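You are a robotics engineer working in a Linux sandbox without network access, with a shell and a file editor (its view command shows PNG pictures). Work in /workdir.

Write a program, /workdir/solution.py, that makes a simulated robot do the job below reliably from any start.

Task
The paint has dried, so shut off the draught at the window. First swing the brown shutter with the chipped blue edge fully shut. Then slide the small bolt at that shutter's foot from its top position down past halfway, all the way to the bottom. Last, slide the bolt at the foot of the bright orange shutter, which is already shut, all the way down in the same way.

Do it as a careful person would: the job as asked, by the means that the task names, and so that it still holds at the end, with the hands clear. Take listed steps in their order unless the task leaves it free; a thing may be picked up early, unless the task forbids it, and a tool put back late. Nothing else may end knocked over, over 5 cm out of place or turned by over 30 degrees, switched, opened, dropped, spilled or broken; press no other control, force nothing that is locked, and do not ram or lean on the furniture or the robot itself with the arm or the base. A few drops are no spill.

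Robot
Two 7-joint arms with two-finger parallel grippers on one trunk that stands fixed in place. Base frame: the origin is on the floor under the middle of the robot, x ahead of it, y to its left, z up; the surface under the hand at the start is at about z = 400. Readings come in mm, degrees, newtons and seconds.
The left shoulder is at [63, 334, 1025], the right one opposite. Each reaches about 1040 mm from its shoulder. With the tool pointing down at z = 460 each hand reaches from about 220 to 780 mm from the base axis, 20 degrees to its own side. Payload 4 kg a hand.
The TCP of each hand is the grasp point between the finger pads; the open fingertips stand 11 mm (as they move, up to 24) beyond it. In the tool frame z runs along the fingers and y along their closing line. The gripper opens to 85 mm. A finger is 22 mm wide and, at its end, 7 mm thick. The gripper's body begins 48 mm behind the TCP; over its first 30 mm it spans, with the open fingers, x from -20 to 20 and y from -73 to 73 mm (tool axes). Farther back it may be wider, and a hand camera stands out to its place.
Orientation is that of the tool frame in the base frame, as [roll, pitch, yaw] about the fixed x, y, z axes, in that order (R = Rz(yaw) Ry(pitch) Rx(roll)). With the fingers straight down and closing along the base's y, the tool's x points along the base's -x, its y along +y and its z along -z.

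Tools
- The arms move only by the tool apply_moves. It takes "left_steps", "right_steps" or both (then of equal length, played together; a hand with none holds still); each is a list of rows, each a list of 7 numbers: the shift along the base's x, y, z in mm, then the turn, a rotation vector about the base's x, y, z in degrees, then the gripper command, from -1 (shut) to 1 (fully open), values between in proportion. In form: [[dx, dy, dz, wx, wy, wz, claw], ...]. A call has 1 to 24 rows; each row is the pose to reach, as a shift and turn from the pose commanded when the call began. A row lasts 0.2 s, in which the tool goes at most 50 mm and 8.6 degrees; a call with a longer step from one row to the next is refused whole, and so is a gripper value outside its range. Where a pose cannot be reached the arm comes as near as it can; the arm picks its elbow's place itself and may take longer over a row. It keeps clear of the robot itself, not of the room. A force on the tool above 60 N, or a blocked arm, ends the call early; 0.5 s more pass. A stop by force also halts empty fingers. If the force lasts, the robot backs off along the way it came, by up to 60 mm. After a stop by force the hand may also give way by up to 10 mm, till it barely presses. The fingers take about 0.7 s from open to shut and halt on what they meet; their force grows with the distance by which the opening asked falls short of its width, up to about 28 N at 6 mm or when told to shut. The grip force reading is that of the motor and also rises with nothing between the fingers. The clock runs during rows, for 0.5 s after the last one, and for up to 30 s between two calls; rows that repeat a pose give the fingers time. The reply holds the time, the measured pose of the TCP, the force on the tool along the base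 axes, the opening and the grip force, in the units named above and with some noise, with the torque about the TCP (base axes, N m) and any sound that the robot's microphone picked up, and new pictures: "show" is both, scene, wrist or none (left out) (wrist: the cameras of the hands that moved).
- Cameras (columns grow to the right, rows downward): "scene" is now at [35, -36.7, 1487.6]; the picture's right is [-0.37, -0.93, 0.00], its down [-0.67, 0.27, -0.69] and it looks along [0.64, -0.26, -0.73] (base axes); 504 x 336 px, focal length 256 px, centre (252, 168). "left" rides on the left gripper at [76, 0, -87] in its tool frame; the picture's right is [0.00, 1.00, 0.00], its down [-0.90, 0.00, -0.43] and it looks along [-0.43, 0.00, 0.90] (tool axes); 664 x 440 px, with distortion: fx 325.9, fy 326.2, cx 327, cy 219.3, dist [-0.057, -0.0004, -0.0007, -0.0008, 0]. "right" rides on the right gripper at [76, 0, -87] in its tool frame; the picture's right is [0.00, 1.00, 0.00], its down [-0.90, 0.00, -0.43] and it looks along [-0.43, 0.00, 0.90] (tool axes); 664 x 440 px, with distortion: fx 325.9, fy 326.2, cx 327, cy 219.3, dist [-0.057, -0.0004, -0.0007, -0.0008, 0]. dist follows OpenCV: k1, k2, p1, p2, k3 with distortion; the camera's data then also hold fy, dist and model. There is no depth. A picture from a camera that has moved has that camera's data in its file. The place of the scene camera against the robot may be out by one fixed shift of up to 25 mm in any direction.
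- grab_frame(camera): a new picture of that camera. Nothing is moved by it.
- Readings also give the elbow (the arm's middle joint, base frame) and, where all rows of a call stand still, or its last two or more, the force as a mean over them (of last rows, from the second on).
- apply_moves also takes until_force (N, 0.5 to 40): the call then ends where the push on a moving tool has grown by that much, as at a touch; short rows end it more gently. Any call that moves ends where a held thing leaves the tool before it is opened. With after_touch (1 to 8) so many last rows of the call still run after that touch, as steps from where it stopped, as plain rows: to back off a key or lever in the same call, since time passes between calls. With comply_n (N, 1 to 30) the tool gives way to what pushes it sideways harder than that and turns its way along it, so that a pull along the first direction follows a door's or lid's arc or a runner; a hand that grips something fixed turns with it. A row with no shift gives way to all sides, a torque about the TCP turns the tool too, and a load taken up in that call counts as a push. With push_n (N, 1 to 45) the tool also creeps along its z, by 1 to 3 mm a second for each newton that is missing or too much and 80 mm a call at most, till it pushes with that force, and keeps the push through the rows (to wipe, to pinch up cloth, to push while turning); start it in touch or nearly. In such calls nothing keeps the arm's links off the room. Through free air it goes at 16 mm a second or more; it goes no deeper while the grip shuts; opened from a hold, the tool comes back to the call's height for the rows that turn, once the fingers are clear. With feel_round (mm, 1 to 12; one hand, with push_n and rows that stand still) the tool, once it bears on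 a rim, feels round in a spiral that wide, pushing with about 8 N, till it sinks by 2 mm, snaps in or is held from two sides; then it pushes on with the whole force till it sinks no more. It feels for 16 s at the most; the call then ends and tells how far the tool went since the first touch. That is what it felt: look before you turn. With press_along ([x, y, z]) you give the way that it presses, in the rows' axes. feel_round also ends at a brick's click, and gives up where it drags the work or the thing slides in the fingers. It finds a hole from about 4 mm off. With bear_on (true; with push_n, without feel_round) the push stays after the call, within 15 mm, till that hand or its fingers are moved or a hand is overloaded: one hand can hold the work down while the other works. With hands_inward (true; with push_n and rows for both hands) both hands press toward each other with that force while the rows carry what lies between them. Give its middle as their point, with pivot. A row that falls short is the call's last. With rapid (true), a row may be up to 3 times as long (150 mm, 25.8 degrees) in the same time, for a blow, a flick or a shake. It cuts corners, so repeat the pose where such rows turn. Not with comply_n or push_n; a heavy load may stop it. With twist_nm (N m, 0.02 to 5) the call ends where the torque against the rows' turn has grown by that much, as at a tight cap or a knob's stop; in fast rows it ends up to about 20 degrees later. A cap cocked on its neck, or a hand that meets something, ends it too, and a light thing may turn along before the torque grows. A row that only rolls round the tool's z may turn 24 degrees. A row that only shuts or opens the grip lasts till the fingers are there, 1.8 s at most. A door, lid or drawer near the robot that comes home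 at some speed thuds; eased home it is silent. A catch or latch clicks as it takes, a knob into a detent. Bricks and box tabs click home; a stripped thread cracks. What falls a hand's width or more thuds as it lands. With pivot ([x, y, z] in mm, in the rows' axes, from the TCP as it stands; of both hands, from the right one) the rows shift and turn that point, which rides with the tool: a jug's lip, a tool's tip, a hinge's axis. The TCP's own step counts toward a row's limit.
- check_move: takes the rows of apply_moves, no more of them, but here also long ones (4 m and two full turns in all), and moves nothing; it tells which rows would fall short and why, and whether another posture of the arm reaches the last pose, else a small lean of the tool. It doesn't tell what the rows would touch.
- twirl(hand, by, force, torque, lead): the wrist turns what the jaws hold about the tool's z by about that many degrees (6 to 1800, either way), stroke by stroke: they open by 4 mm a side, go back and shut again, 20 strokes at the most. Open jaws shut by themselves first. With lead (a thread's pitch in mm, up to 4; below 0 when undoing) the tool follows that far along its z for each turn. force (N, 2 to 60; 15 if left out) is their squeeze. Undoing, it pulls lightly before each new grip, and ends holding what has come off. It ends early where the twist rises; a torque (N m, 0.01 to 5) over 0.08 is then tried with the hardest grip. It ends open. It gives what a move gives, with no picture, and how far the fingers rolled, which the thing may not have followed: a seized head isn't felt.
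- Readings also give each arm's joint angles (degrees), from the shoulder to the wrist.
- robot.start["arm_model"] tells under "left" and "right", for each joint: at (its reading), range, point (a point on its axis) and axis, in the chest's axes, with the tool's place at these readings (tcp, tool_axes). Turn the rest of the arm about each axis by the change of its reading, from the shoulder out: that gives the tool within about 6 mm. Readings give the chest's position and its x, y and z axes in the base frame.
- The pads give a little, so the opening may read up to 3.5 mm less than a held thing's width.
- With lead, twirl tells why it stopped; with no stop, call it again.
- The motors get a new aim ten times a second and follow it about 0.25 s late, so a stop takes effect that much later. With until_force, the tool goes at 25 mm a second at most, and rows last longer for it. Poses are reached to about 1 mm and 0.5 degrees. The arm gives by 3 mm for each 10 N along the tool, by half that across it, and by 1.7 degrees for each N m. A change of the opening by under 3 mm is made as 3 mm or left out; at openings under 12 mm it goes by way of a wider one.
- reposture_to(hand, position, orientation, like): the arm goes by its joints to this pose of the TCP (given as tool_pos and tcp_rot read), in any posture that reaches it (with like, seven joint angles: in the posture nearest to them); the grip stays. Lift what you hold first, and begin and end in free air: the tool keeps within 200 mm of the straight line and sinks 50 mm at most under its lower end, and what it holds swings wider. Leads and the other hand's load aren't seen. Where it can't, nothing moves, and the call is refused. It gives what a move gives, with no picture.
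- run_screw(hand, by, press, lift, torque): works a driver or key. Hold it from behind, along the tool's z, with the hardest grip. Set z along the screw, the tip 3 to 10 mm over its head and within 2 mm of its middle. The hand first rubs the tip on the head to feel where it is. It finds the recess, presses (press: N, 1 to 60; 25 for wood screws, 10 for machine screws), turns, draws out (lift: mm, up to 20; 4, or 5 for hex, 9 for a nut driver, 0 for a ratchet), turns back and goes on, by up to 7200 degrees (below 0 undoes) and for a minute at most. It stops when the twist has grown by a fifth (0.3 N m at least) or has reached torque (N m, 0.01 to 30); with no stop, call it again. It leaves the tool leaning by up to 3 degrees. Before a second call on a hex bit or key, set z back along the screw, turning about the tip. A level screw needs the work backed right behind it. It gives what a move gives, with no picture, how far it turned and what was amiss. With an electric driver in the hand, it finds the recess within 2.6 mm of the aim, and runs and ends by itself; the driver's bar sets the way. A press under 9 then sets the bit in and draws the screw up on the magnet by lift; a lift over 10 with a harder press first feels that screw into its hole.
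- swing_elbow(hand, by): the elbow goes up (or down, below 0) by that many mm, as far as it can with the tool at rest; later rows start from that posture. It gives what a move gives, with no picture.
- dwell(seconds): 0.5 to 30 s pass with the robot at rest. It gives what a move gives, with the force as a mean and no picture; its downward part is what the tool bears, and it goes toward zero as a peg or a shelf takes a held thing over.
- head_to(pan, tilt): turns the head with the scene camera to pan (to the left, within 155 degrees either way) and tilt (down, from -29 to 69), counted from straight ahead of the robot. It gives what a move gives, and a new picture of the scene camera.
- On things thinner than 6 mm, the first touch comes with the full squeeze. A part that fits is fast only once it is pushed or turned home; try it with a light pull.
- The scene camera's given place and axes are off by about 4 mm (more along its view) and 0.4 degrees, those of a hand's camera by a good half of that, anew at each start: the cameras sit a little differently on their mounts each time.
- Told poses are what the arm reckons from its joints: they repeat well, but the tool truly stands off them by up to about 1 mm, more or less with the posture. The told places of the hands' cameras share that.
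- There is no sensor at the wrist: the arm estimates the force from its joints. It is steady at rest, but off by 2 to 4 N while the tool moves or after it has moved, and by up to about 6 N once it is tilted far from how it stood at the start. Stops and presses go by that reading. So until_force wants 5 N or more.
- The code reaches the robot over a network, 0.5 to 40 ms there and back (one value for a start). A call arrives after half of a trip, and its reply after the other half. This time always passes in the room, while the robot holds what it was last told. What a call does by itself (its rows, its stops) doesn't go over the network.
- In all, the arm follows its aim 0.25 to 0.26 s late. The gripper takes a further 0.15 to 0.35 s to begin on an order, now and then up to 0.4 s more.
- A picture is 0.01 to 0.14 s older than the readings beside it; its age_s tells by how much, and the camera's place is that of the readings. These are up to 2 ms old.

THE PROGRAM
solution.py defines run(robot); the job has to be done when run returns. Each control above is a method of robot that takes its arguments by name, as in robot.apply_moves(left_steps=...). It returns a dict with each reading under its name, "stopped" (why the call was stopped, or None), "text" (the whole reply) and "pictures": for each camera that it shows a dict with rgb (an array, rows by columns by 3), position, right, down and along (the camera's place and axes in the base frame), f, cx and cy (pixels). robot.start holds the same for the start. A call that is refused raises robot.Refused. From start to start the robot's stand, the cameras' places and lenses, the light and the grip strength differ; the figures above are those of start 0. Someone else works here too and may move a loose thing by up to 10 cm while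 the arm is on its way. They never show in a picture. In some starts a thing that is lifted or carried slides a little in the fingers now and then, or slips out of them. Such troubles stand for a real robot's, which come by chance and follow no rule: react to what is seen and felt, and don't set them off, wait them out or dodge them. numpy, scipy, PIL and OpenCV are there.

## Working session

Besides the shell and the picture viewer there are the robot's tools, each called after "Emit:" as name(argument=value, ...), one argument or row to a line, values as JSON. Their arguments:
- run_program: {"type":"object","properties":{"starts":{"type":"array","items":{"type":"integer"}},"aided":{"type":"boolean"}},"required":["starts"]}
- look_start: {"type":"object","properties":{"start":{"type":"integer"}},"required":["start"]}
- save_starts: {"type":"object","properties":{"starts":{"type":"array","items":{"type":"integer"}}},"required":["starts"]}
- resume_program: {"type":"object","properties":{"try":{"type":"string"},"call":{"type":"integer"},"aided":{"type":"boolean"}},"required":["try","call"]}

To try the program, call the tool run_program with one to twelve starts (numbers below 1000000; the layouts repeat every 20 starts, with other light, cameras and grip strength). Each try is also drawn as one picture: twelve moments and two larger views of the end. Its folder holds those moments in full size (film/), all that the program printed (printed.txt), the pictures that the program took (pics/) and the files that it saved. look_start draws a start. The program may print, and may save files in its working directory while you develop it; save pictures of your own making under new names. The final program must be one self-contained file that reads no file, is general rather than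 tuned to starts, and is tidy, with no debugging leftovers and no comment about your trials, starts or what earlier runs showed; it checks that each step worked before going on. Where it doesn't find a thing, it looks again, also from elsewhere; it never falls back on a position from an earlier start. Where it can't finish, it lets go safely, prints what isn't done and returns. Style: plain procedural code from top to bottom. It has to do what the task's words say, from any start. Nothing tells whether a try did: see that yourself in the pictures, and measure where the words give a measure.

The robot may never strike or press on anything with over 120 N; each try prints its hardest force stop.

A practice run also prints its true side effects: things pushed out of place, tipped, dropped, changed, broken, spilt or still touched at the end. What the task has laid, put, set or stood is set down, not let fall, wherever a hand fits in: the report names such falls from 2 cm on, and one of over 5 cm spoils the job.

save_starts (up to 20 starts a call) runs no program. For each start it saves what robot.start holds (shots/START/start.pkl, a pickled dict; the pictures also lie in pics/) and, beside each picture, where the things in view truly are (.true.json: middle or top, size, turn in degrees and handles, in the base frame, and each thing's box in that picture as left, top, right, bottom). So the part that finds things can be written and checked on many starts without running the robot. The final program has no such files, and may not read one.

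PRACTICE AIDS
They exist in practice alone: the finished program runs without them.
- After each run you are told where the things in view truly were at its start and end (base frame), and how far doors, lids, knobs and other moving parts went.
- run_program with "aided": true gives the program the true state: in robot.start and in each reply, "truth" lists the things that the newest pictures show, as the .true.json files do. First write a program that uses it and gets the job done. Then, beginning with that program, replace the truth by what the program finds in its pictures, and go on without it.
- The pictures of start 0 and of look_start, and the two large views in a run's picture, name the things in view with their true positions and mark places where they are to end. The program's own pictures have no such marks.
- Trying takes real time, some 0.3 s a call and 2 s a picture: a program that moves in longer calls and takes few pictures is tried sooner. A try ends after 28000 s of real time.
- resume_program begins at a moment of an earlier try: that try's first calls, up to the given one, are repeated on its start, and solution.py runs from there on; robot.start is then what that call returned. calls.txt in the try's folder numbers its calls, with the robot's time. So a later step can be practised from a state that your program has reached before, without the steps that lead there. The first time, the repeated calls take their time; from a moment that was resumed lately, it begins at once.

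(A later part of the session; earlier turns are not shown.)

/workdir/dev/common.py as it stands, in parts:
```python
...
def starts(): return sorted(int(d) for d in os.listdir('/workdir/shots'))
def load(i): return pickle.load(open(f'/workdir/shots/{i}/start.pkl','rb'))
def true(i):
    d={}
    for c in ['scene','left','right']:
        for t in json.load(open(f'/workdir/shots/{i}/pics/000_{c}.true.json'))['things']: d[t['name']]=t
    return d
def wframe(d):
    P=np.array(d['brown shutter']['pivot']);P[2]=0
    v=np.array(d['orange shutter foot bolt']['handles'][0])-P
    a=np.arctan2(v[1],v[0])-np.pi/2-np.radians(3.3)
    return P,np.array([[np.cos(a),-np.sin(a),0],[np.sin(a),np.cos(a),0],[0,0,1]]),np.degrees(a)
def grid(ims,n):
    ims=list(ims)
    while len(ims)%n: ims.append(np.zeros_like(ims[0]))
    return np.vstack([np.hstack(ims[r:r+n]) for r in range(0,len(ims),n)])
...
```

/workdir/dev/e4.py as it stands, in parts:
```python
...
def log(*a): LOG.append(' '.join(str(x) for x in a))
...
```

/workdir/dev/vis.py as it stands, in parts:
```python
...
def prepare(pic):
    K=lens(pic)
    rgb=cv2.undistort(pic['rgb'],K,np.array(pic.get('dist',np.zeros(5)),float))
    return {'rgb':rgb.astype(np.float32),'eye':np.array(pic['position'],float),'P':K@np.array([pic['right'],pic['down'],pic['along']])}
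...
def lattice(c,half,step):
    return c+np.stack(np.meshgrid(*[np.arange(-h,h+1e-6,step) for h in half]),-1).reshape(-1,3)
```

```bash
cd /workdir; for s in 9 1009; do grep -n "^repost\|^left to\|^right to\|REF" runs/010_start$s/log.txt | cut -c1-420 | grep -B2 -A2 "stopped\|repost" | head -24; echo; done; grep -h "^repost" runs/010_start*/log.txt | cut -c1-200
```

```text
3:left to [ 325.5  189.3 1207.2] err 0.6 0.0 F [-1.0, -0.8, 0.1] J [31.3, -19.1, -17.6, 101.5, 24.0, 76.2, 123.0] elb [-55.9, 407.0, 1422.0] None
4:left to [ 300.  400. 1200.] err 0.2 0.3 F [-0.2, -1.2, 1.1] J [54.9, -17.1, 48.1, 86.6, 13.0, 104.6, 175.6] elb [-3.1, 432.0, 1427.9] None
5:repost right [ 532.1 -140.5 1000. ] [ 30.6  15.    0.  120.   30.   30.  140. ] -> [21.3, 6.2, 13.9, 107.7, 22.0, 48.0, 46.2] err 220.89520965186338 stopped (right hand): the force on the tool passed its limit at 60 N (the readings are from after the stop); the commanded pose is now the measured one dt 9.499999999999998
7:right to [ 667.4 -125.1  889.7] err 1.6 0.6 F [-0.5, -1.4, -0.9] J [16.0, 36.9, -11.1, 98.6, 57.5, 19.6, 112.5] elb [303.3, -266.1, 1362.1] None
8:right to [ 766.8 -113.8  889.7] err 0.5 0.2 F [-1.1, -0.6, -0.9] J [8.6, 48.3, -21.8, 76.8, 50.6, 30.3, 129.0] elb [369.8, -289.1, 1305.9] None
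9:right to [ 796.6 -110.4  889.7] err 14.4 0.1 F [-0.7, -0.9, -0.2] J [8.2, 50.3, -23.0, 72.9, 49.8, 32.1, 131.5] elb [380.0, -290.1, 1295.0] stopped in row 16 (right hand): the force on the tool changed by as much as was asked; the commanded pose now lies on the row's line, as far along as the tool got
10:right to [ 710.9 -120.1  880. ] err 0.4 0.4 F [1.9, -0.3, -0.8] J [12.0, 42.3, -15.7, 90.3, 55.5, 22.2, 118.8] elb [337.0, -277.1, 1337.1] None
11:right to [694.4  24.9 910. ] err 0.7 0.1 F [-0.4, -0.8, -1.3] J [29.1, 45.2, -13.9, 78.7, 55.3, 34.1, 109.2] elb [323.0, -189.8, 1322.0] None
--
33:right to [ 523.5  -65.  1000. ] err 0.5 0.0 F [0.5, -1.3, -1.5] J [26.5, 17.2, -17.4, 107.3, 46.0, 35.0, 111.0] elb [171.8, -280.9, 1427.0] None
34:right to [ 300. -400. 1200.] err 0.5 0.2 F [0.7, 1.7, -0.4] J [55.2, -17.0, 48.3, 86.5, 13.1, 104.7, 175.4] elb [-1.0, -431.0, 1428.8] None
35:repost left [555.6 359.4 980. ] [ -1.  15.   0. 120.  30.  30. 140.] -> [-17.2, 12.1, -18.1, 119.0, 26.9, 16.0, 150.7] err 0.5256462870071513 None dt 5.200000000000003
36:left to [647.1 440.2 910. ] err 0.7 0.4 F [-1.9, 2.1, 0.8] J [-22.1, 29.8, -12.8, 110.1, 34.0, 3.8, 153.1] elb [250.0, 412.9, 1390.9] None
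37:left to [655.  370.7 910. ] err 1.2 0.2 F [-0.7, 1.1, 0.0] J [-1.3, 28.7, 2.0, 111.0, 32.3, 2.6, 144.5] elb [262.0, 340.0, 1394.1] None

3:left to [ 390.1  243.  1163.9] err 0.8 0.1 F [0.5, -1.8, 0.4] J [8.9, -19.6, -13.8, 110.1, 12.4, 56.8, 149.9] elb [-80.0, 357.0, 1421.0] None
4:left to [ 300.  400. 1200.] err 0.6 0.2 F [1.5, -0.8, 0.6] J [55.0, -17.0, 48.1, 86.6, 13.0, 104.7, 175.4] elb [-1.9, 431.1, 1429.0] None
5:repost right [ 532.1 -140.5 1000. ] [ 30.6  15.    0.  120.   30.   30.  140. ] -> [21.5, 5.7, 15.2, 107.9, 21.8, 48.5, 45.7] err 230.50315176760085 stopped (right hand): the force on the tool passed its limit at 60 N (the readings are from after the stop); the commanded pose is now the measured one dt 9.500000000000002
7:right to [ 667.4 -125.1  889.7] err 1.3 1.0 F [-1.0, 2.0, 2.0] J [17.2, 36.5, -9.4, 99.4, 59.0, 18.4, 110.0] elb [300.1, -262.0, 1364.0] None
8:right to [ 766.8 -113.8  889.7] err 1.1 0.4 F [-4.1, -0.7, 3.4] J [8.3, 48.7, -22.6, 76.2, 50.5, 31.3, 129.9] elb [372.0, -291.1, 1305.1] None
9:right to [ 796.6 -110.4  889.7] err 13.5 0.4 F [-2.4, 2.1, 2.5] J [8.1, 50.7, -23.7, 72.1, 49.8, 33.3, 132.3] elb [381.9, -290.2, 1293.0] stopped in row 16 (right hand): the force on the tool changed by as much as was asked; the commanded pose now lies on the row's line, as far along as the tool got
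10:right to [ 710.9 -120.1  880. ] err 0.8 0.3 F [-1.8, 1.6, -0.1] J [12.2, 42.3, -15.3, 90.5, 56.2, 21.9, 117.7] elb [337.0, -276.0, 1337.2] None
11:right to [694.4  24.9 910. ] err 0.8 0.4 F [-0.7, 2.5, 1.2] J [29.0, 45.4, -14.3, 78.4, 55.2, 34.7, 109.2] elb [323.9, -190.0, 1322.0] None
--
33:right to [ 523.5  -65.  1000. ] err 0.4 0.3 F [-2.1, 0.9, 1.2] J [27.3, 17.0, -16.4, 107.7, 46.1, 34.4, 111.0] elb [169.9, -278.9, 1428.1] None
34:right to [ 300. -400. 1200.] err 0.9 0.4 F [-1.9, 2.2, 2.2] J [54.9, -16.6, 48.7, 86.3, 12.8, 104.8, 175.5] elb [0.1, -428.9, 1429.4] None
35:repost left [555.6 359.4 980. ] [ -1.  15.   0. 120.  30.  30. 140.] -> [-16.7, 12.1, -17.6, 118.9, 26.6, 16.3, 150.6] err 0.790507591808343 None dt 5.1000000000000085
36:left to [647.1 440.2 910. ] err 1.2 0.2 F [-0.3, 0.2, 0.6] J [-21.8, 29.6, -12.5, 110.2, 34.1, 3.5, 153.2] elb [249.9, 412.0, 1390.9] None
37:left to [655.  370.7 910. ] err 0.5 0.2 F [-0.5, 1.2, 1.5] J [-2.2, 28.8, 1.1, 110.9, 32.0, 2.8, 145.0] elb [263.1, 343.1, 1392.8] None

repost right [ 541.5 -206.6 1000. ] [ 22.3  15.    0.  120.   30.   30.  140. ] -> [15.0, 10.3, -7.2, 115.9, 33.1, 24.1, 132.4] err 0.424302860807009 None dt 14.1
repost left [611.7 288.9 980. ] [  7.5  15.    0.  120.   30.   30.  140. ] -> [0.2, 18.2, -8.5, 109.7, 24.5, 19.2, 150.4] err 0.16537505236383349 None dt 5.0
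repost right [ 532.1 -140.5 1000. ] [ 30.6  15.    0.  120.   30.   30.  140. ] -> [21.5, 5.7, 15.2, 107.9, 21.8, 48.5, 45.7] err 230.50315176760085 stopped (right hand): the force on the tool passed 
repost left [555.6 359.4 980. ] [ -1.  15.   0. 120.  30.  30. 140.] -> [-16.7, 12.1, -17.6, 118.9, 26.6, 16.3, 150.6] err 0.790507591808343 None dt 5.1000000000000085
repost right [ 555.6 -295.8 1000. ] [ 10.3  15.    0.  120.   30.   30.  140. ] -> [2.8, 10.1, -7.8, 116.2, 29.3, 22.7, 139.5] err 0.5507961568087025 None dt 4.700000000000001
repost left [689.5 186.3 980. ] [ 15.9  15.    0.  120.   30.   30.  140. ] -> [-3.2, 31.5, -28.4, 91.8, 43.1, 30.8, 137.2] err 0.264712269623398 None dt 4.299999999999997
repost left [ 548.6  278.8 1000. ] [ 27.2  15.    0.  120.   30.   30.  140. ] -> [54.3, 23.7, 38.8, 101.4, 24.2, 49.3, 96.3] err 0.4575084906152337 None dt 13.8
repost left [220.9 657.1 980. ] [ -76.7   15.     0.   120.   -30.    30.  -140. ] -> [-70.5, -5.1, 5.4, 137.0, -41.8, 21.1, -118.4] err 0.7514837066292659 None dt 11.299999999999997
repost right [ 508.6 -288.8 1000. ] [ 13.5  15.    0.  120.   30.   30.  140. ] -> [10.3, 4.0, -2.5, 123.5, 31.6, 21.9, 134.4] err 0.6615313361764067 None dt 5.3
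repost left [642.5 193.3 980. ] [ 16.7  15.    0.  120.   30.   30.  140. ] -> [8.1, 23.6, -11.1, 101.3, 28.1, 23.2, 146.6] err 0.439221417381463 None dt 4.800000000000011
repost right [ 513.8 -295.3 1000. ] [ 12.3  15.    0.  120.   30.   30.  140. ] -> [9.5, 4.8, -1.9, 122.4, 29.5, 22.2, 137.2] err 0.5215470894219593 None dt 4.6000000000000005
repost left [652.7 185.5 980. ] [ 17.1  15.    0.  120.   30.   30.  140. ] -> [7.7, 25.0, -12.2, 99.2, 28.4, 24.1, 146.8] err 0.48206785581325773 None dt 4.800000000000011
repost right [ 597.  -229.9 1000. ] [ 14.7  15.    0.  120.   30.   30.  140. ] -> [8.5, 15.6, -6.5, 108.7, 20.7, 22.7, 152.3] err 0.3620574656880417 None dt 4.5
repost left [647.9 267.9 980. ] [ 10.6  15.    0.  120.   30.   30.  140. ] -> [1.9, 22.9, -10.8, 102.5, 31.2, 23.6, 141.0] err 0.21699979908936273 None dt 4.799999999999997
repost right [ 532.1 -140.5 1000. ] [ 30.6  15.    0.  120.   30.   30.  140. ] -> [21.3, 6.2, 13.9, 107.7, 22.0, 48.0, 46.2] err 220.89520965186338 stopped (right hand): the force on the tool passed 
repost left [555.6 359.4 980. ] [ -1.  15.   0. 120.  30.  30. 140.] -> [-17.2, 12.1, -18.1, 119.0, 26.9, 16.0, 150.7] err 0.5256462870071513 None dt 5.200000000000003
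```

View /workdir/runs/010_start9/film.png

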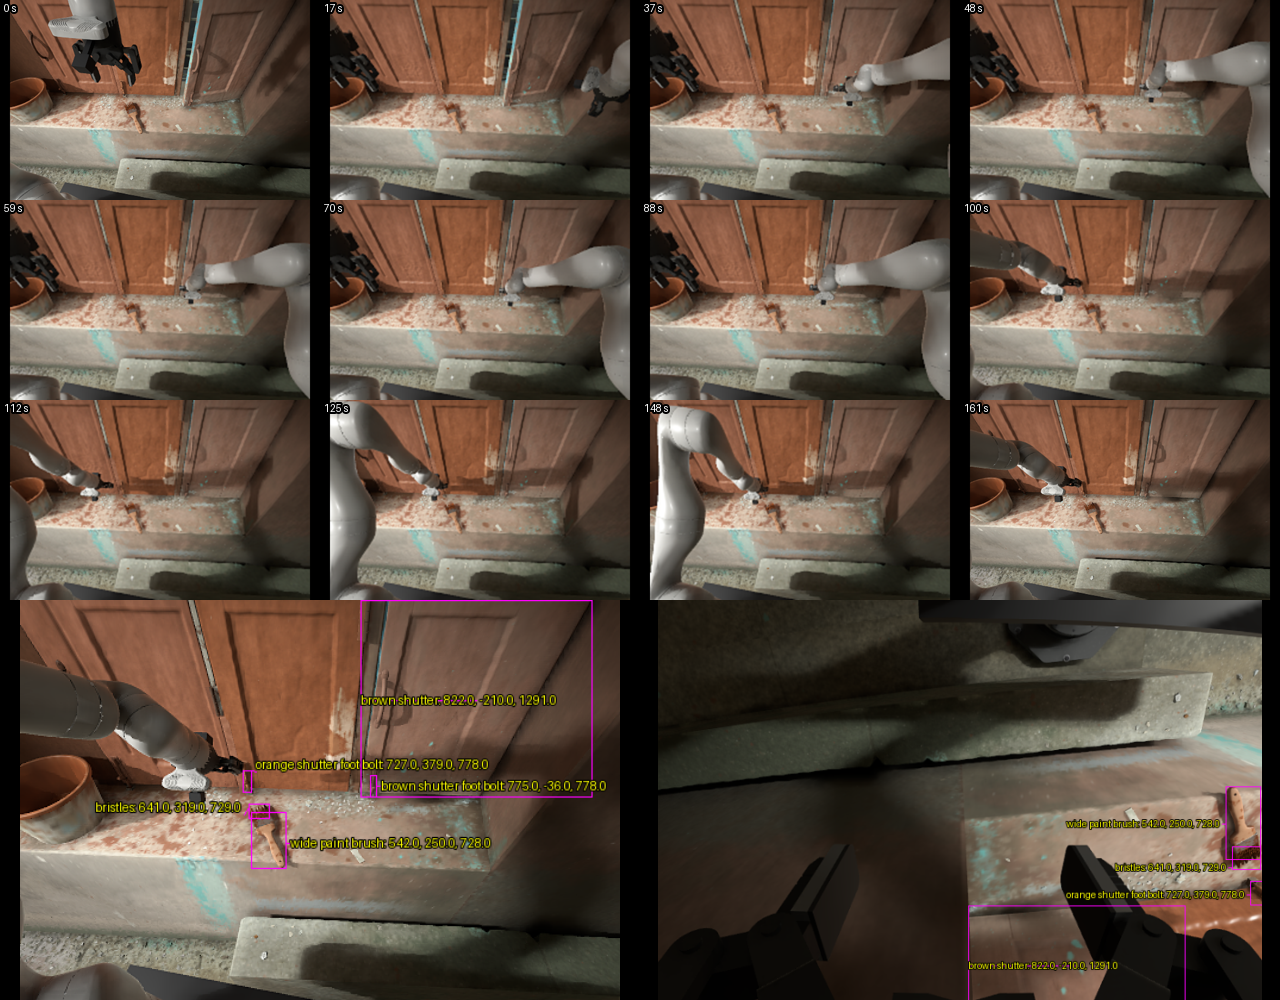

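```bash
cd /workdir/dev; cat > fk.py <<'E'
from common import *
from scipy.spatial.transform import Rotation as Rot
def fk(m,q):
    R=np.eye(3);t=np.zeros(3);pts=[]
    for a,p,d in zip(m['axis'],m['point'],np.array(q)-m['at']):
        p=np.array(p);pts.append(R@p+t+[0,0,1025])
        r=Rot.from_rotvec(np.array(a)/np.linalg.norm(a)*np.radians(d)).as_matrix()
        t=R@(p-r@p)+t;R=R@r
    return R@m['tcp']+t+[0,0,1025],R@np.array(m['tool_axes']).T,pts
if __name__=='__main__':
    s=load(9);P,R,a=wframe(true(9));m=s['arm_model']['right']
    q0=np.array(m['at']);q1=np.array([21,8,-10,118,35,25,130.]);print(q0)
    for u in np.linspace(0,1,11):
        p,T,_=fk(m,q0+(q1-q0)*u);print('%.1f'%u,'j7 %.0f'%(q0+(q1-q0)*u)[6],'tcp',(p-P)@R,'cam',(p+T@[76,0,-87]-P)@R)
    seen=set()
    for i in starts():
        s=load(i)
        try:P,R,a=wframe(true(i))
        except KeyError: continue
        o=[]
        for h,sd in(('left',1),('right',-1)):
            d=np.array(s[h+'_tool_pos'])-[63,334*sd,0]
            o+=[np.hypot(*d[:2]),-sd*np.degrees(np.arctan2(d[1],d[0])),d[2],s[h+'_joint angles'][2],s[h+'_joint angles'][6],*((s[h+'_tool_pos']-P)@R)[:2]]
        if i<20 or i%20==17 or i>1014: print(i,round(a),np.array(o).round().astype(int))
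E
python fk.py
```

```text
[  -7.2    5.2   34.8   76.6   -3.    99.1 -138.5]
0.0 j7 -138 tcp [-518.3  -97.2 1183.7] cam [-593.9  -88.7 1270.7]
0.1 j7 -112 tcp [-488.7  -93.9 1159.5] cam [-555.9 -121.7 1249.2]
0.2 j7 -85 tcp [-457.6  -85.1 1137.1] cam [-494.8 -137.6 1233. ]
0.3 j7 -58 tcp [-425.3  -69.9 1116.5] cam [-421.  -123.5 1218.7]
0.4 j7 -31 tcp [-392.7  -46.9 1097.5] cam [-352.   -74.9 1201.9]
0.5 j7 -4 tcp [-361.2  -15.3 1080.1] cam [-305.1    1.5 1179.6]
0.6 j7 23 tcp [-333.    25.9 1063.7] cam [-291.4   89.4 1150.8]
0.7 j7 49 tcp [-310.6   76.7 1048.2] cam [-310.3  169.2 1117.4]
0.8 j7 76 tcp [-296.9  136.4 1033.3] cam [-349.6  226.1 1083.5]
0.9 j7 103 tcp [-295.2  203.3 1018.8] cam [-391.4  256.8 1053.8]
1.0 j7 130 tcp [-308.   274.6 1004.7] cam [-420.2  270.7 1032. ]
0 -4 [ 400   40 1183   -3  140 -476  642  313   11 1183   77  153 -451  294]
1 -6 [ 371   37 1184   -1  144 -451  629  345  -50 1184   26 -127 -449  -84]
2 3 [ 360   36 1183   -2  145 -436  595  334   33 1184    0  148 -464  319]
3 7 [ 308   30 1184   -6  151 -490  650  345  -39 1184   29 -137 -576  -78]
4 -7 [ 407   41 1184   -8  138 -503  651  345  -55 1206   26 -122 -530  -39]
5 7 [ 311   30 1183   -4  151 -466  610  347   34 1184   -1  146 -484  293]
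6 -6 [ 416   42 1184   -2  138 -453  607  305   10 1183   72  148 -425  271]
7 -7 [ 412   42 1184    1  140 -464  616  304   30 1184    0  152 -478  368]
8 3 [ 358   36 1183   -7  145 -501  650  303   29 1183    0  152 -547  340]
9 7 [ 300   29 1227    2  152 -448  631  345  -37 1183   35 -138 -518  -97]
10 1 [ 368   37 1183   -8  143 -457  605  345  -44 1183   20 -134 -517  -82]
11 1 [ 370   37 1184    1  144 -490  614  317   31 1183   -3  150 -518  332]
12 6 [ 305   30 1184   -5  152 -450  614  345  -36 1183   33 -139 -515 -106]
13 0 [ 368   37 1184   -6  143 -443  640  345  -48 1184   11 -131 -502  -64]
14 -4 [ 389   39 1184    0  142 -502  627  332   14 1184  -81  150 -456  287]
15 2 [ 368   36 1215    2  145 -468  634  344   34 1183   -1  147 -489  378]
16 -6 [ 370   37 1183  -14  142 -520  665  341  -53 1184   19 -125 -532  -61]
17 50 [ 262  -28 1217   -1 -151 -307  590  505   52 1184    1  128 -557  281]
18 6 [ 302   29 1234    3  152 -498  658  345  -39 1208   29 -136 -575  -78]
19 5 [ 319   31 1184   -2  150 -476  640  345  -40 1184   36 -135 -551  -81]
37 50 [ 318  -11 1183    5 -168 -304  485  538   43 1183   -3  137 -528  189]
57 50 [ 223   -7 1240  -44 -151 -386  535  551   45 1183    0  136 -513  207]
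1015 2 [ 382   38 1183  -17  140 -464  617  345  -46 1210   17 -132 -551  -58]
1016 -6 [ 391   39 1183   -3  141 -510  639  336   15 1183  -80  149 -452  309]
1017 50 [ 269  -25 1216    0 -154 -305  574  535   42 1183   -3  138 -531  186]
1018 6 [ 336   33 1184   -1  148 -484  621  345  -39 1212   28 -137 -576  -78]
1019 5 [ 312   30 1213   -1  151 -480  649  345  -40 1183   34 -136 -551  -82]
```

```bash
cd /workdir/dev; cat > t8.py <<'E'
from common import *
ims=[]
for f,tags in(('010_start8',['brown near','brown down','orange near']),('010_start1016',['brown near','orange near','orange down'])):
    PI,T=pickle.load(open(f'../runs/{f}/pics.pkl','rb'))
    for tag in tags:
        for p in [p for p in PI if p['tag']==tag]:
            ims.append(cv2.resize(p['rgb'][::-1,::-1][90:,62:-62],None,fx=.66,fy=.66,interpolation=cv2.INTER_AREA))
cv2.imwrite('../m0.png',grid(ims,5)[...,::-1])
E
python t8.py
```

```text
(no output)
```

View /workdir/m0.png

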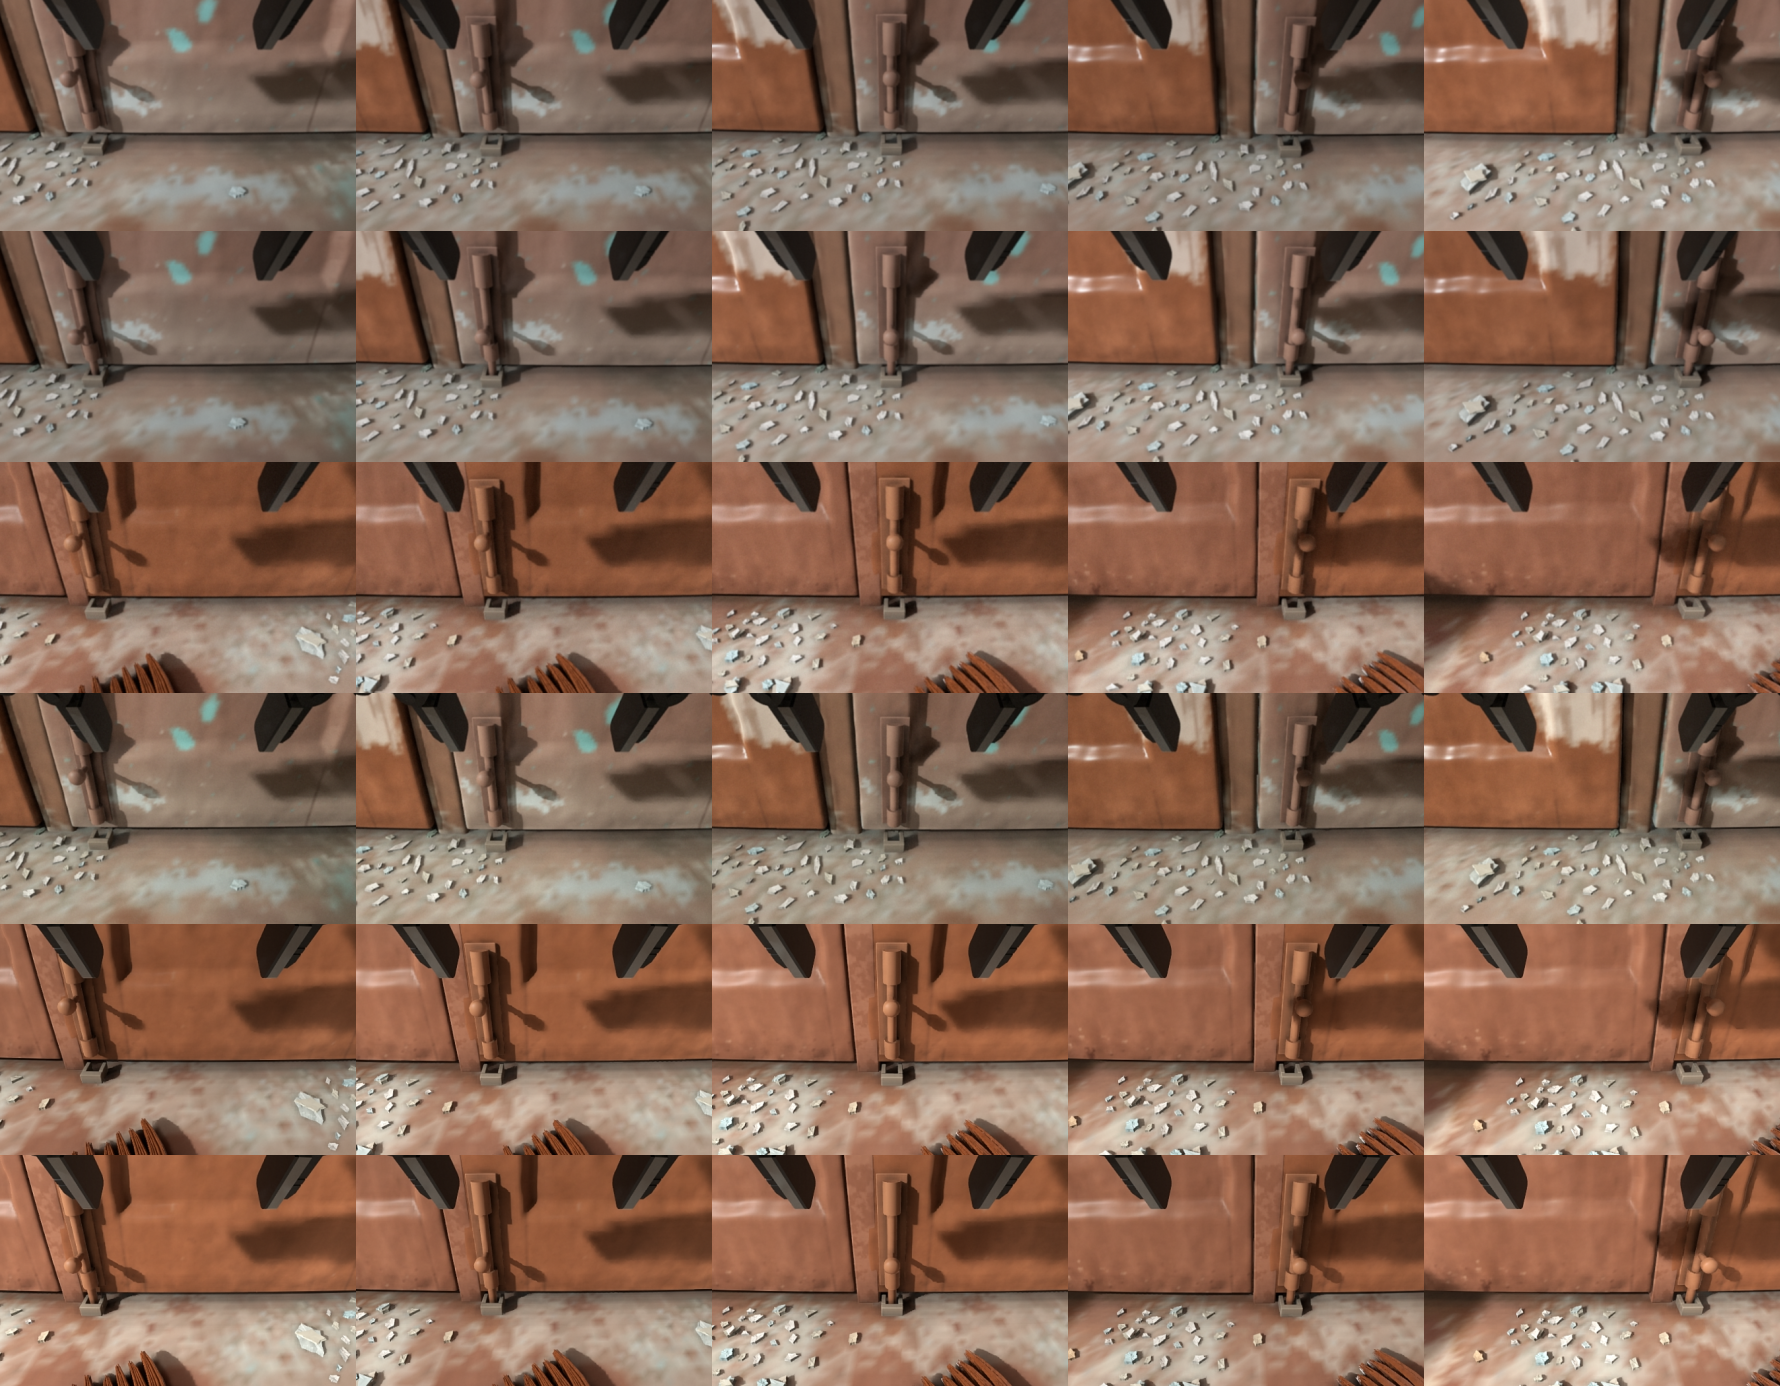

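```bash
cd /workdir/dev; cat > t12.py <<'E'
from common import *
import glob,time
from vis import prepare,lattice,ndimage
np.set_printoptions(precision=2)
D=[]
for f in sorted(glob.glob('../runs/009_start*/pics.pkl')+glob.glob('../runs/010_start*/pics.pkl')):
    PI,T=pickle.load(open(f,'rb'))
    P,R,a=wframe(T)
    for tag,y in(('brown',356),('orange',774)):
        V=lambda t:[prepare(p) for p in PI if p['tag']==tag+' '+t]
        D.append((f[12:-9]+tag+' up',V('near'),V('high'),P,R,np.array([-45,y,812.])))
        D.append((f[12:-9]+tag+' dn',V('down'),[],P,R,np.array([-45,y,787.])))
def aimed(view,target,half=(130,90)):
    """picture turned to look straight at target, scaled 1.6 px per mm there"""
    d=target-view['eye'];L=np.linalg.norm(d);z=d/L;x=np.cross(z,[0,0,1]);x/=np.linalg.norm(x);y=np.cross(z,x)
    f=1.6*L
    P=np.array([[f,0,half[0]],[0,f,half[1]],[0,0,1]])@np.array([x,y,z])
    g=cv2.warpPerspective(np.log(view['rgb'].mean(2)+10),P@np.linalg.inv(view['P']),(2*half[0],2*half[1]),borderMode=cv2.BORDER_REPLICATE)
    return g,P
RAD=np.arange(9,15.)
y,x=np.mgrid[-18:19,-18:19];TH=np.arctan2(y,x);DD=np.hypot(x,y)
def ring(r,lo,hi):
    k=np.clip(DD-lo*r+.5,0,1)*np.clip(hi*r-DD+.5,0,1);return k/k.sum()
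def feats(g,sig=1.,eps=.004):
    g=cv2.GaussianBlur(g,(0,0),sig)
    gx,gy=cv2.Sobel(g,cv2.CV_32F,1,0,scale=1/8),cv2.Sobel(g,cv2.CV_32F,0,1,scale=1/8)
    n=gx*gx+gy*gy+eps**2;c,s=(gx*gx-gy*gy)/n,2*gx*gy/n;ux,uy=gx/np.sqrt(n),gy/np.sqrt(n)
    F=lambda a,k:cv2.filter2D(a,-1,k)
    o={}
    for nm,lo,hi in(('disc',.2,1.05),('mid',.55,1.1),('rim',.85,1.1)):
        C=np.array([F(c,ring(r,lo,hi)*np.cos(2*TH)) for r in RAD]);S=np.array([F(s,ring(r,lo,hi)*np.sin(2*TH)) for r in RAD])
        o[nm+'cs']=C+S;o[nm+'s']=2*S;o[nm+'min']=2*np.minimum(C,S)
    o['inw']=np.array([-F(ux,ring(r,.3,.9)*np.cos(TH))-F(uy,ring(r,.3,.9)*np.sin(TH)) for r in RAD])
    o['inw*disc']=o['inw'].clip(0)*o['disccs'].clip(0)
    o['inw*rim']=o['inw'].clip(0)*o['rimcs'].clip(0)
    return o
if __name__=='__main__':
  from collections import defaultdict
  res=defaultdict(list)
  for nm,V,H,P,R,b in D:
    c=np.array([-40,b[1],805]);G=lattice(c,(24,50,40),2);X=G@R.T+P;e=G-b
    near=(np.linalg.norm(e[:,1:],axis=1)<8)&(abs(e[:,0])<10);far=np.linalg.norm(e[:,1:],axis=1)>12;fz=far&(e[:,0]<12)
    sc=defaultdict(list)
    for v in V:
        g,Pm=aimed(v,R@c+P);q=(X-v['eye'])@Pm.T;r=np.linalg.norm(np.cross(Pm[0],Pm[2]))*7/q[:,2]
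        for k,m in feats(g).items(): sc[k].append(ndimage.map_coordinates(m,[r-RAD[0],q[:,1]/q[:,2],q[:,0]/q[:,2]],order=1,mode='nearest'))
    for k,s in sc.items():
        for cn,m in(('mean',np.mean(s,0)),('med',np.median(s,0))):
            res[k,cn].append([m[near].max(),m[far].max(),m[fz].max(),*e[near][m[near].argmax()]])
  for k,S in res.items():
    S=np.array(S);print(k,'true %.2f..%.2f false %.2f %.2f'%(S[:,0].min(),S[:,0].max(),S[:,1].max(),S[:,2].max()),'ratio %.2f %.2f'%((S[:,0]/S[:,1]).min(),(S[:,0]/S[:,2]).min()),'err',S[:,3:].mean(0),S[:,3:].std(0))
E
time python t12.py
```

```text
('disccs', 'mean') true 0.22..0.66 false 0.48 0.30 ratio 0.50 0.83 err [-3.55  2.65  3.3 ] [3.07 1.51 2.33]
('disccs', 'med') true 0.21..0.68 false 0.48 0.37 ratio 0.48 0.76 err [-2.5   2.45  2.35] [3.68 1.52 2.32]
('discs', 'mean') true 0.25..0.63 false 0.54 0.32 ratio 0.47 0.94 err [-3.1  2.5  2.8] [3.16 1.53 2.62]
('discs', 'med') true 0.30..0.67 false 0.57 0.49 ratio 0.53 0.76 err [-1.75  2.2   1.75] [3.4  1.72 2.92]
('discmin', 'mean') true 0.17..0.58 false 0.44 0.22 ratio 0.44 0.96 err [-3.45  2.65  3.1 ] [2.77 1.51 2.05]
('discmin', 'med') true 0.15..0.63 false 0.46 0.30 ratio 0.35 0.77 err [-2.9   2.65  2.8 ] [3.35 1.44 2.01]
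('midcs', 'mean') true 0.26..0.61 false 0.48 0.34 ratio 0.59 0.78 err [-4.05  2.3   3.05] [3.26 1.31 2.32]
('midcs', 'med') true 0.26..0.64 false 0.51 0.42 ratio 0.60 0.80 err [-2.    2.05  1.7 ] [3.95 1.58 2.37]
('mids', 'mean') true 0.25..0.58 false 0.53 0.35 ratio 0.53 0.79 err [-4.05  1.9   2.95] [3.49 1.55 2.68]
('mids', 'med') true 0.33..0.66 false 0.63 0.47 ratio 0.61 0.83 err [-1.3  1.3  1.3] [3.59 1.82 2.7 ]
('midmin', 'mean') true 0.17..0.52 false 0.45 0.24 ratio 0.48 0.84 err [-4.2   2.2   3.05] [3.06 1.47 2.26]
('midmin', 'med') true 0.19..0.58 false 0.46 0.30 ratio 0.52 0.83 err [-2.9  2.3  2.2] [3.32 1.23 2.36]
('rimcs', 'mean') true 0.30..0.56 false 0.58 0.41 ratio 0.75 0.75 err [-0.1   0.2   0.85] [3.19 1.54 2.32]
('rimcs', 'med') true 0.34..0.60 false 0.58 0.47 ratio 0.74 0.88 err [0.95 0.1  0.15] [4.39 1.34 2.7 ]
('rims', 'mean') true 0.28..0.59 false 0.55 0.42 ratio 0.55 0.74 err [0.05 0.   0.6 ] [2.86 1.48 2.15]
('rims', 'med') true 0.32..0.68 false 0.70 0.48 ratio 0.57 0.78 err [0.05 0.05 0.55] [4.98 2.02 2.72]
('rimmin', 'mean') true 0.16..0.45 false 0.53 0.30 ratio 0.55 0.70 err [-1.8   1.2   1.85] [3.34 1.94 2.16]
('rimmin', 'med') true 0.20..0.45 false 0.53 0.34 ratio 0.51 0.66 err [-1.   1.5  1.3] [3.87 2.18 2.17]
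('inw', 'mean') true 0.34..0.89 false 0.79 0.60 ratio 0.47 0.66 err [-1.45  2.    1.85] [3.05 1.61 1.94]
('inw', 'med') true 0.48..0.90 false 0.77 0.68 ratio 0.66 0.80 err [-0.5  1.9  1.5] [3.19 1.61 2.2 ]
('inw*disc', 'mean') true 0.13..0.58 false 0.38 0.24 ratio 0.41 0.96 err [-2.3   2.25  2.65] [3.05 1.5  2.09]
('inw*disc', 'med') true 0.08..0.58 false 0.39 0.24 ratio 0.25 0.57 err [-1.35  2.3   1.95] [3.84 1.45 2.26]
('inw*rim', 'mean') true 0.10..0.44 false 0.36 0.22 ratio 0.47 0.81 err [-1.5   1.35  1.5 ] [3.54 1.75 2.44]
('inw*rim', 'med') true 0.11..0.48 false 0.37 0.27 ratio 0.37 0.59 err [-0.25  1.15  0.8 ] [4.51 1.73 2.62]
real	0m31.296s
user	0m30.811s
sys	0m1.031s
```

```bash
cd /workdir/dev; cat > t13.py <<'E'
from t12 import *
ims=[]
for nm,V,H,P,R,b in D:
    c=np.array([-40,b[1],805]);G=lattice(c,(24,50,40),2);X=G@R.T+P;e=G-b
    near=(np.linalg.norm(e[:,1:],axis=1)<8)&(abs(e[:,0])<10);far=np.linalg.norm(e[:,1:],axis=1)>12
    s=[];row=[]
    for v in V+H:
        g,Pm=aimed(v,R@c+P);q=(X-v['eye'])@Pm.T;r=np.linalg.norm(np.cross(Pm[0],Pm[2]))*7/q[:,2]
        s.append(ndimage.map_coordinates(feats(g)['inw*disc'],[r-RAD[0],q[:,1]/q[:,2],q[:,0]/q[:,2]],order=1,mode='nearest'))
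        g,_=aimed(v,R@b+P,(30,30));row.append(cv2.resize(np.clip((g-np.median(g))*200+128,0,255).astype('u1'),None,fx=2.5,fy=2.5,interpolation=cv2.INTER_CUBIC))
    s=np.array(s);m=s.mean(0);k=np.where(near,m,-1).argmax();j=np.where(far,m,-1).argmax()
    print(nm,'%.2f %.2f'%(m[k],m[j]),s[:,k],e[k],e[j])
    if 'up' in nm and 'brown' in nm: ims.append(np.hstack(row))
cv2.imwrite('../m0.png',np.vstack(ims))
E
python t13.py
```

```text
start17brown up 0.20 0.31 [0.   0.14 0.38 0.   0.08 0.55 0.43 0.06] [-3.  2.  5.] [ 29.  30. -17.]
start17brown dn 0.40 0.33 [0.   0.21 0.42 0.68 0.71] [-1.  2.  4.] [29. 30.  8.]
start17orange up 0.37 0.22 [0.33 0.47 0.54 0.06 0.22 0.53 0.45 0.36] [-5.  2.  5.] [ 15.   2. -47.]
start17orange dn 0.56 0.22 [0.26 0.56 0.52 0.75 0.69] [-3.  2.  4.] [-13.   6.  12.]
start3brown up 0.22 0.28 [0.03 0.21 0.44 0.   0.03 0.52 0.5  0.06] [-1.  0.  5.] [ 29.  26. -15.]
start3brown dn 0.43 0.26 [0.   0.28 0.56 0.58 0.74] [1. 0. 4.] [29. 26. 10.]
start3orange up 0.35 0.24 [0.33 0.39 0.49 0.02 0.12 0.6  0.48 0.37] [-3.  0.  5.] [ 17.   0. -47.]
start3orange dn 0.54 0.21 [0.33 0.45 0.46 0.76 0.72] [-3.  0.  4.] [ 15.   0. -22.]
start10brown up 0.22 0.27 [0.06 0.23 0.38 0.   0.11 0.49 0.42 0.06] [-1.  2.  1.] [ 29.  28. -19.]
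start10brown dn 0.41 0.24 [0.05 0.35 0.48 0.66 0.52] [1. 2. 0.] [29. 28.  6.]
start10orange up 0.35 0.15 [0.32 0.45 0.43 0.05 0.24 0.43 0.4  0.45] [1. 2. 1.] [ 29. -26. -41.]
start10orange dn 0.51 0.19 [0.35 0.41 0.39 0.76 0.66] [3. 4. 0.] [-13.  10.  10.]
start1009brown up 0.19 0.31 [0.04 0.14 0.37 0.   0.06 0.49 0.41 0.04] [-5.  2.  3.] [ 29.  30. -19.]
start1009brown dn 0.39 0.29 [0.06 0.23 0.34 0.66 0.67] [-5.  4.  4.] [27. 30.  8.]
start1009orange up 0.36 0.16 [0.33 0.43 0.47 0.07 0.04 0.6  0.52 0.4 ] [1. 0. 1.] [ 17.  -8. -11.]
start1009orange dn 0.54 0.19 [0.23 0.54 0.58 0.76 0.59] [3. 0. 0.] [-13.   8.  10.]
start1016brown up 0.22 0.25 [0.03 0.26 0.44 0.   0.05 0.46 0.49 0.06] [-1.  0. -1.] [ 29.  26. -21.]
start1016brown dn 0.40 0.25 [0.   0.33 0.46 0.55 0.66] [ 1.  0. -2.] [29. 26.  4.]
start1016orange up 0.34 0.21 [0.19 0.41 0.47 0.01 0.24 0.6  0.42 0.35] [-9.  4.  3.] [ 23. -26. -39.]
start1016orange dn 0.50 0.21 [0.16 0.39 0.46 0.72 0.76] [-7.  4.  2.] [-19.  10.  10.]
start37brown up 0.20 0.23 [0.04 0.19 0.41 0.   0.05 0.46 0.42 0.05] [1. 2. 3.] [ 29.  28. -15.]
start37brown dn 0.40 0.26 [0.02 0.27 0.42 0.68 0.61] [1. 2. 4.] [ 27. -30. -20.]
start37orange up 0.39 0.25 [0.34 0.41 0.5  0.02 0.3  0.58 0.51 0.42] [-1.  2.  3.] [ 29. -28. -39.]
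start37orange dn 0.57 0.21 [0.33 0.43 0.55 0.77 0.77] [-1.  2.  4.] [ 17.   2. -22.]
start6brown up 0.20 0.28 [0.   0.15 0.37 0.   0.02 0.51 0.48 0.08] [-1.  2.  3.] [ 29.  30. -17.]
start6brown dn 0.38 0.26 [0.   0.22 0.44 0.57 0.64] [-1.  2.  2.] [29. 30.  8.]
start6orange up 0.37 0.25 [0.26 0.47 0.53 0.03 0.11 0.53 0.58 0.44] [1. 2. 1.] [ 29. -28. -39.]
start6orange dn 0.55 0.21 [0.36 0.47 0.49 0.77 0.69] [1. 2. 2.] [-13.   8.  10.]
start7brown up 0.21 0.31 [0.01 0.19 0.37 0.   0.11 0.49 0.48 0.05] [-7.  2.  3.] [ 27.  30. -19.]
start7brown dn 0.42 0.32 [0.   0.29 0.44 0.7  0.67] [-5.  2.  2.] [27. 30.  6.]
start7orange up 0.35 0.22 [0.31 0.39 0.44 0.04 0.13 0.63 0.45 0.38] [1. 4. 1.] [ 29. -26. -41.]
start7orange dn 0.51 0.19 [0.25 0.46 0.5  0.76 0.6 ] [3. 4. 0.] [-13.  10.  10.]
start8brown up 0.23 0.36 [0.04 0.18 0.38 0.   0.18 0.53 0.47 0.04] [-3.  4.  5.] [ 29. -50. -47.]
start8brown dn 0.40 0.32 [0.   0.18 0.51 0.65 0.69] [-1.  4.  4.] [29. 32. 10.]
start8orange up 0.39 0.26 [0.31 0.45 0.53 0.08 0.17 0.61 0.55 0.39] [-3.  2.  3.] [ 29. -30. -45.]
start8orange dn 0.58 0.21 [0.38 0.49 0.52 0.75 0.75] [-3.  2.  4.] [ 13.   4. -22.]
start9brown up 0.20 0.32 [0.05 0.27 0.33 0.   0.01 0.48 0.35 0.07] [-1.  6.  3.] [ 27. -50. -47.]
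start9brown dn 0.39 0.29 [0.06 0.24 0.35 0.66 0.62] [-3.  6.  4.] [29. 32.  8.]
start9orange up 0.38 0.26 [0.23 0.46 0.49 0.06 0.24 0.61 0.49 0.41] [-3.  4. -1.] [ 27. -26. -43.]
start9orange dn 0.57 0.20 [0.34 0.52 0.55 0.72 0.71] [-3.  4.  0.] [-15.  10.   8.]
```

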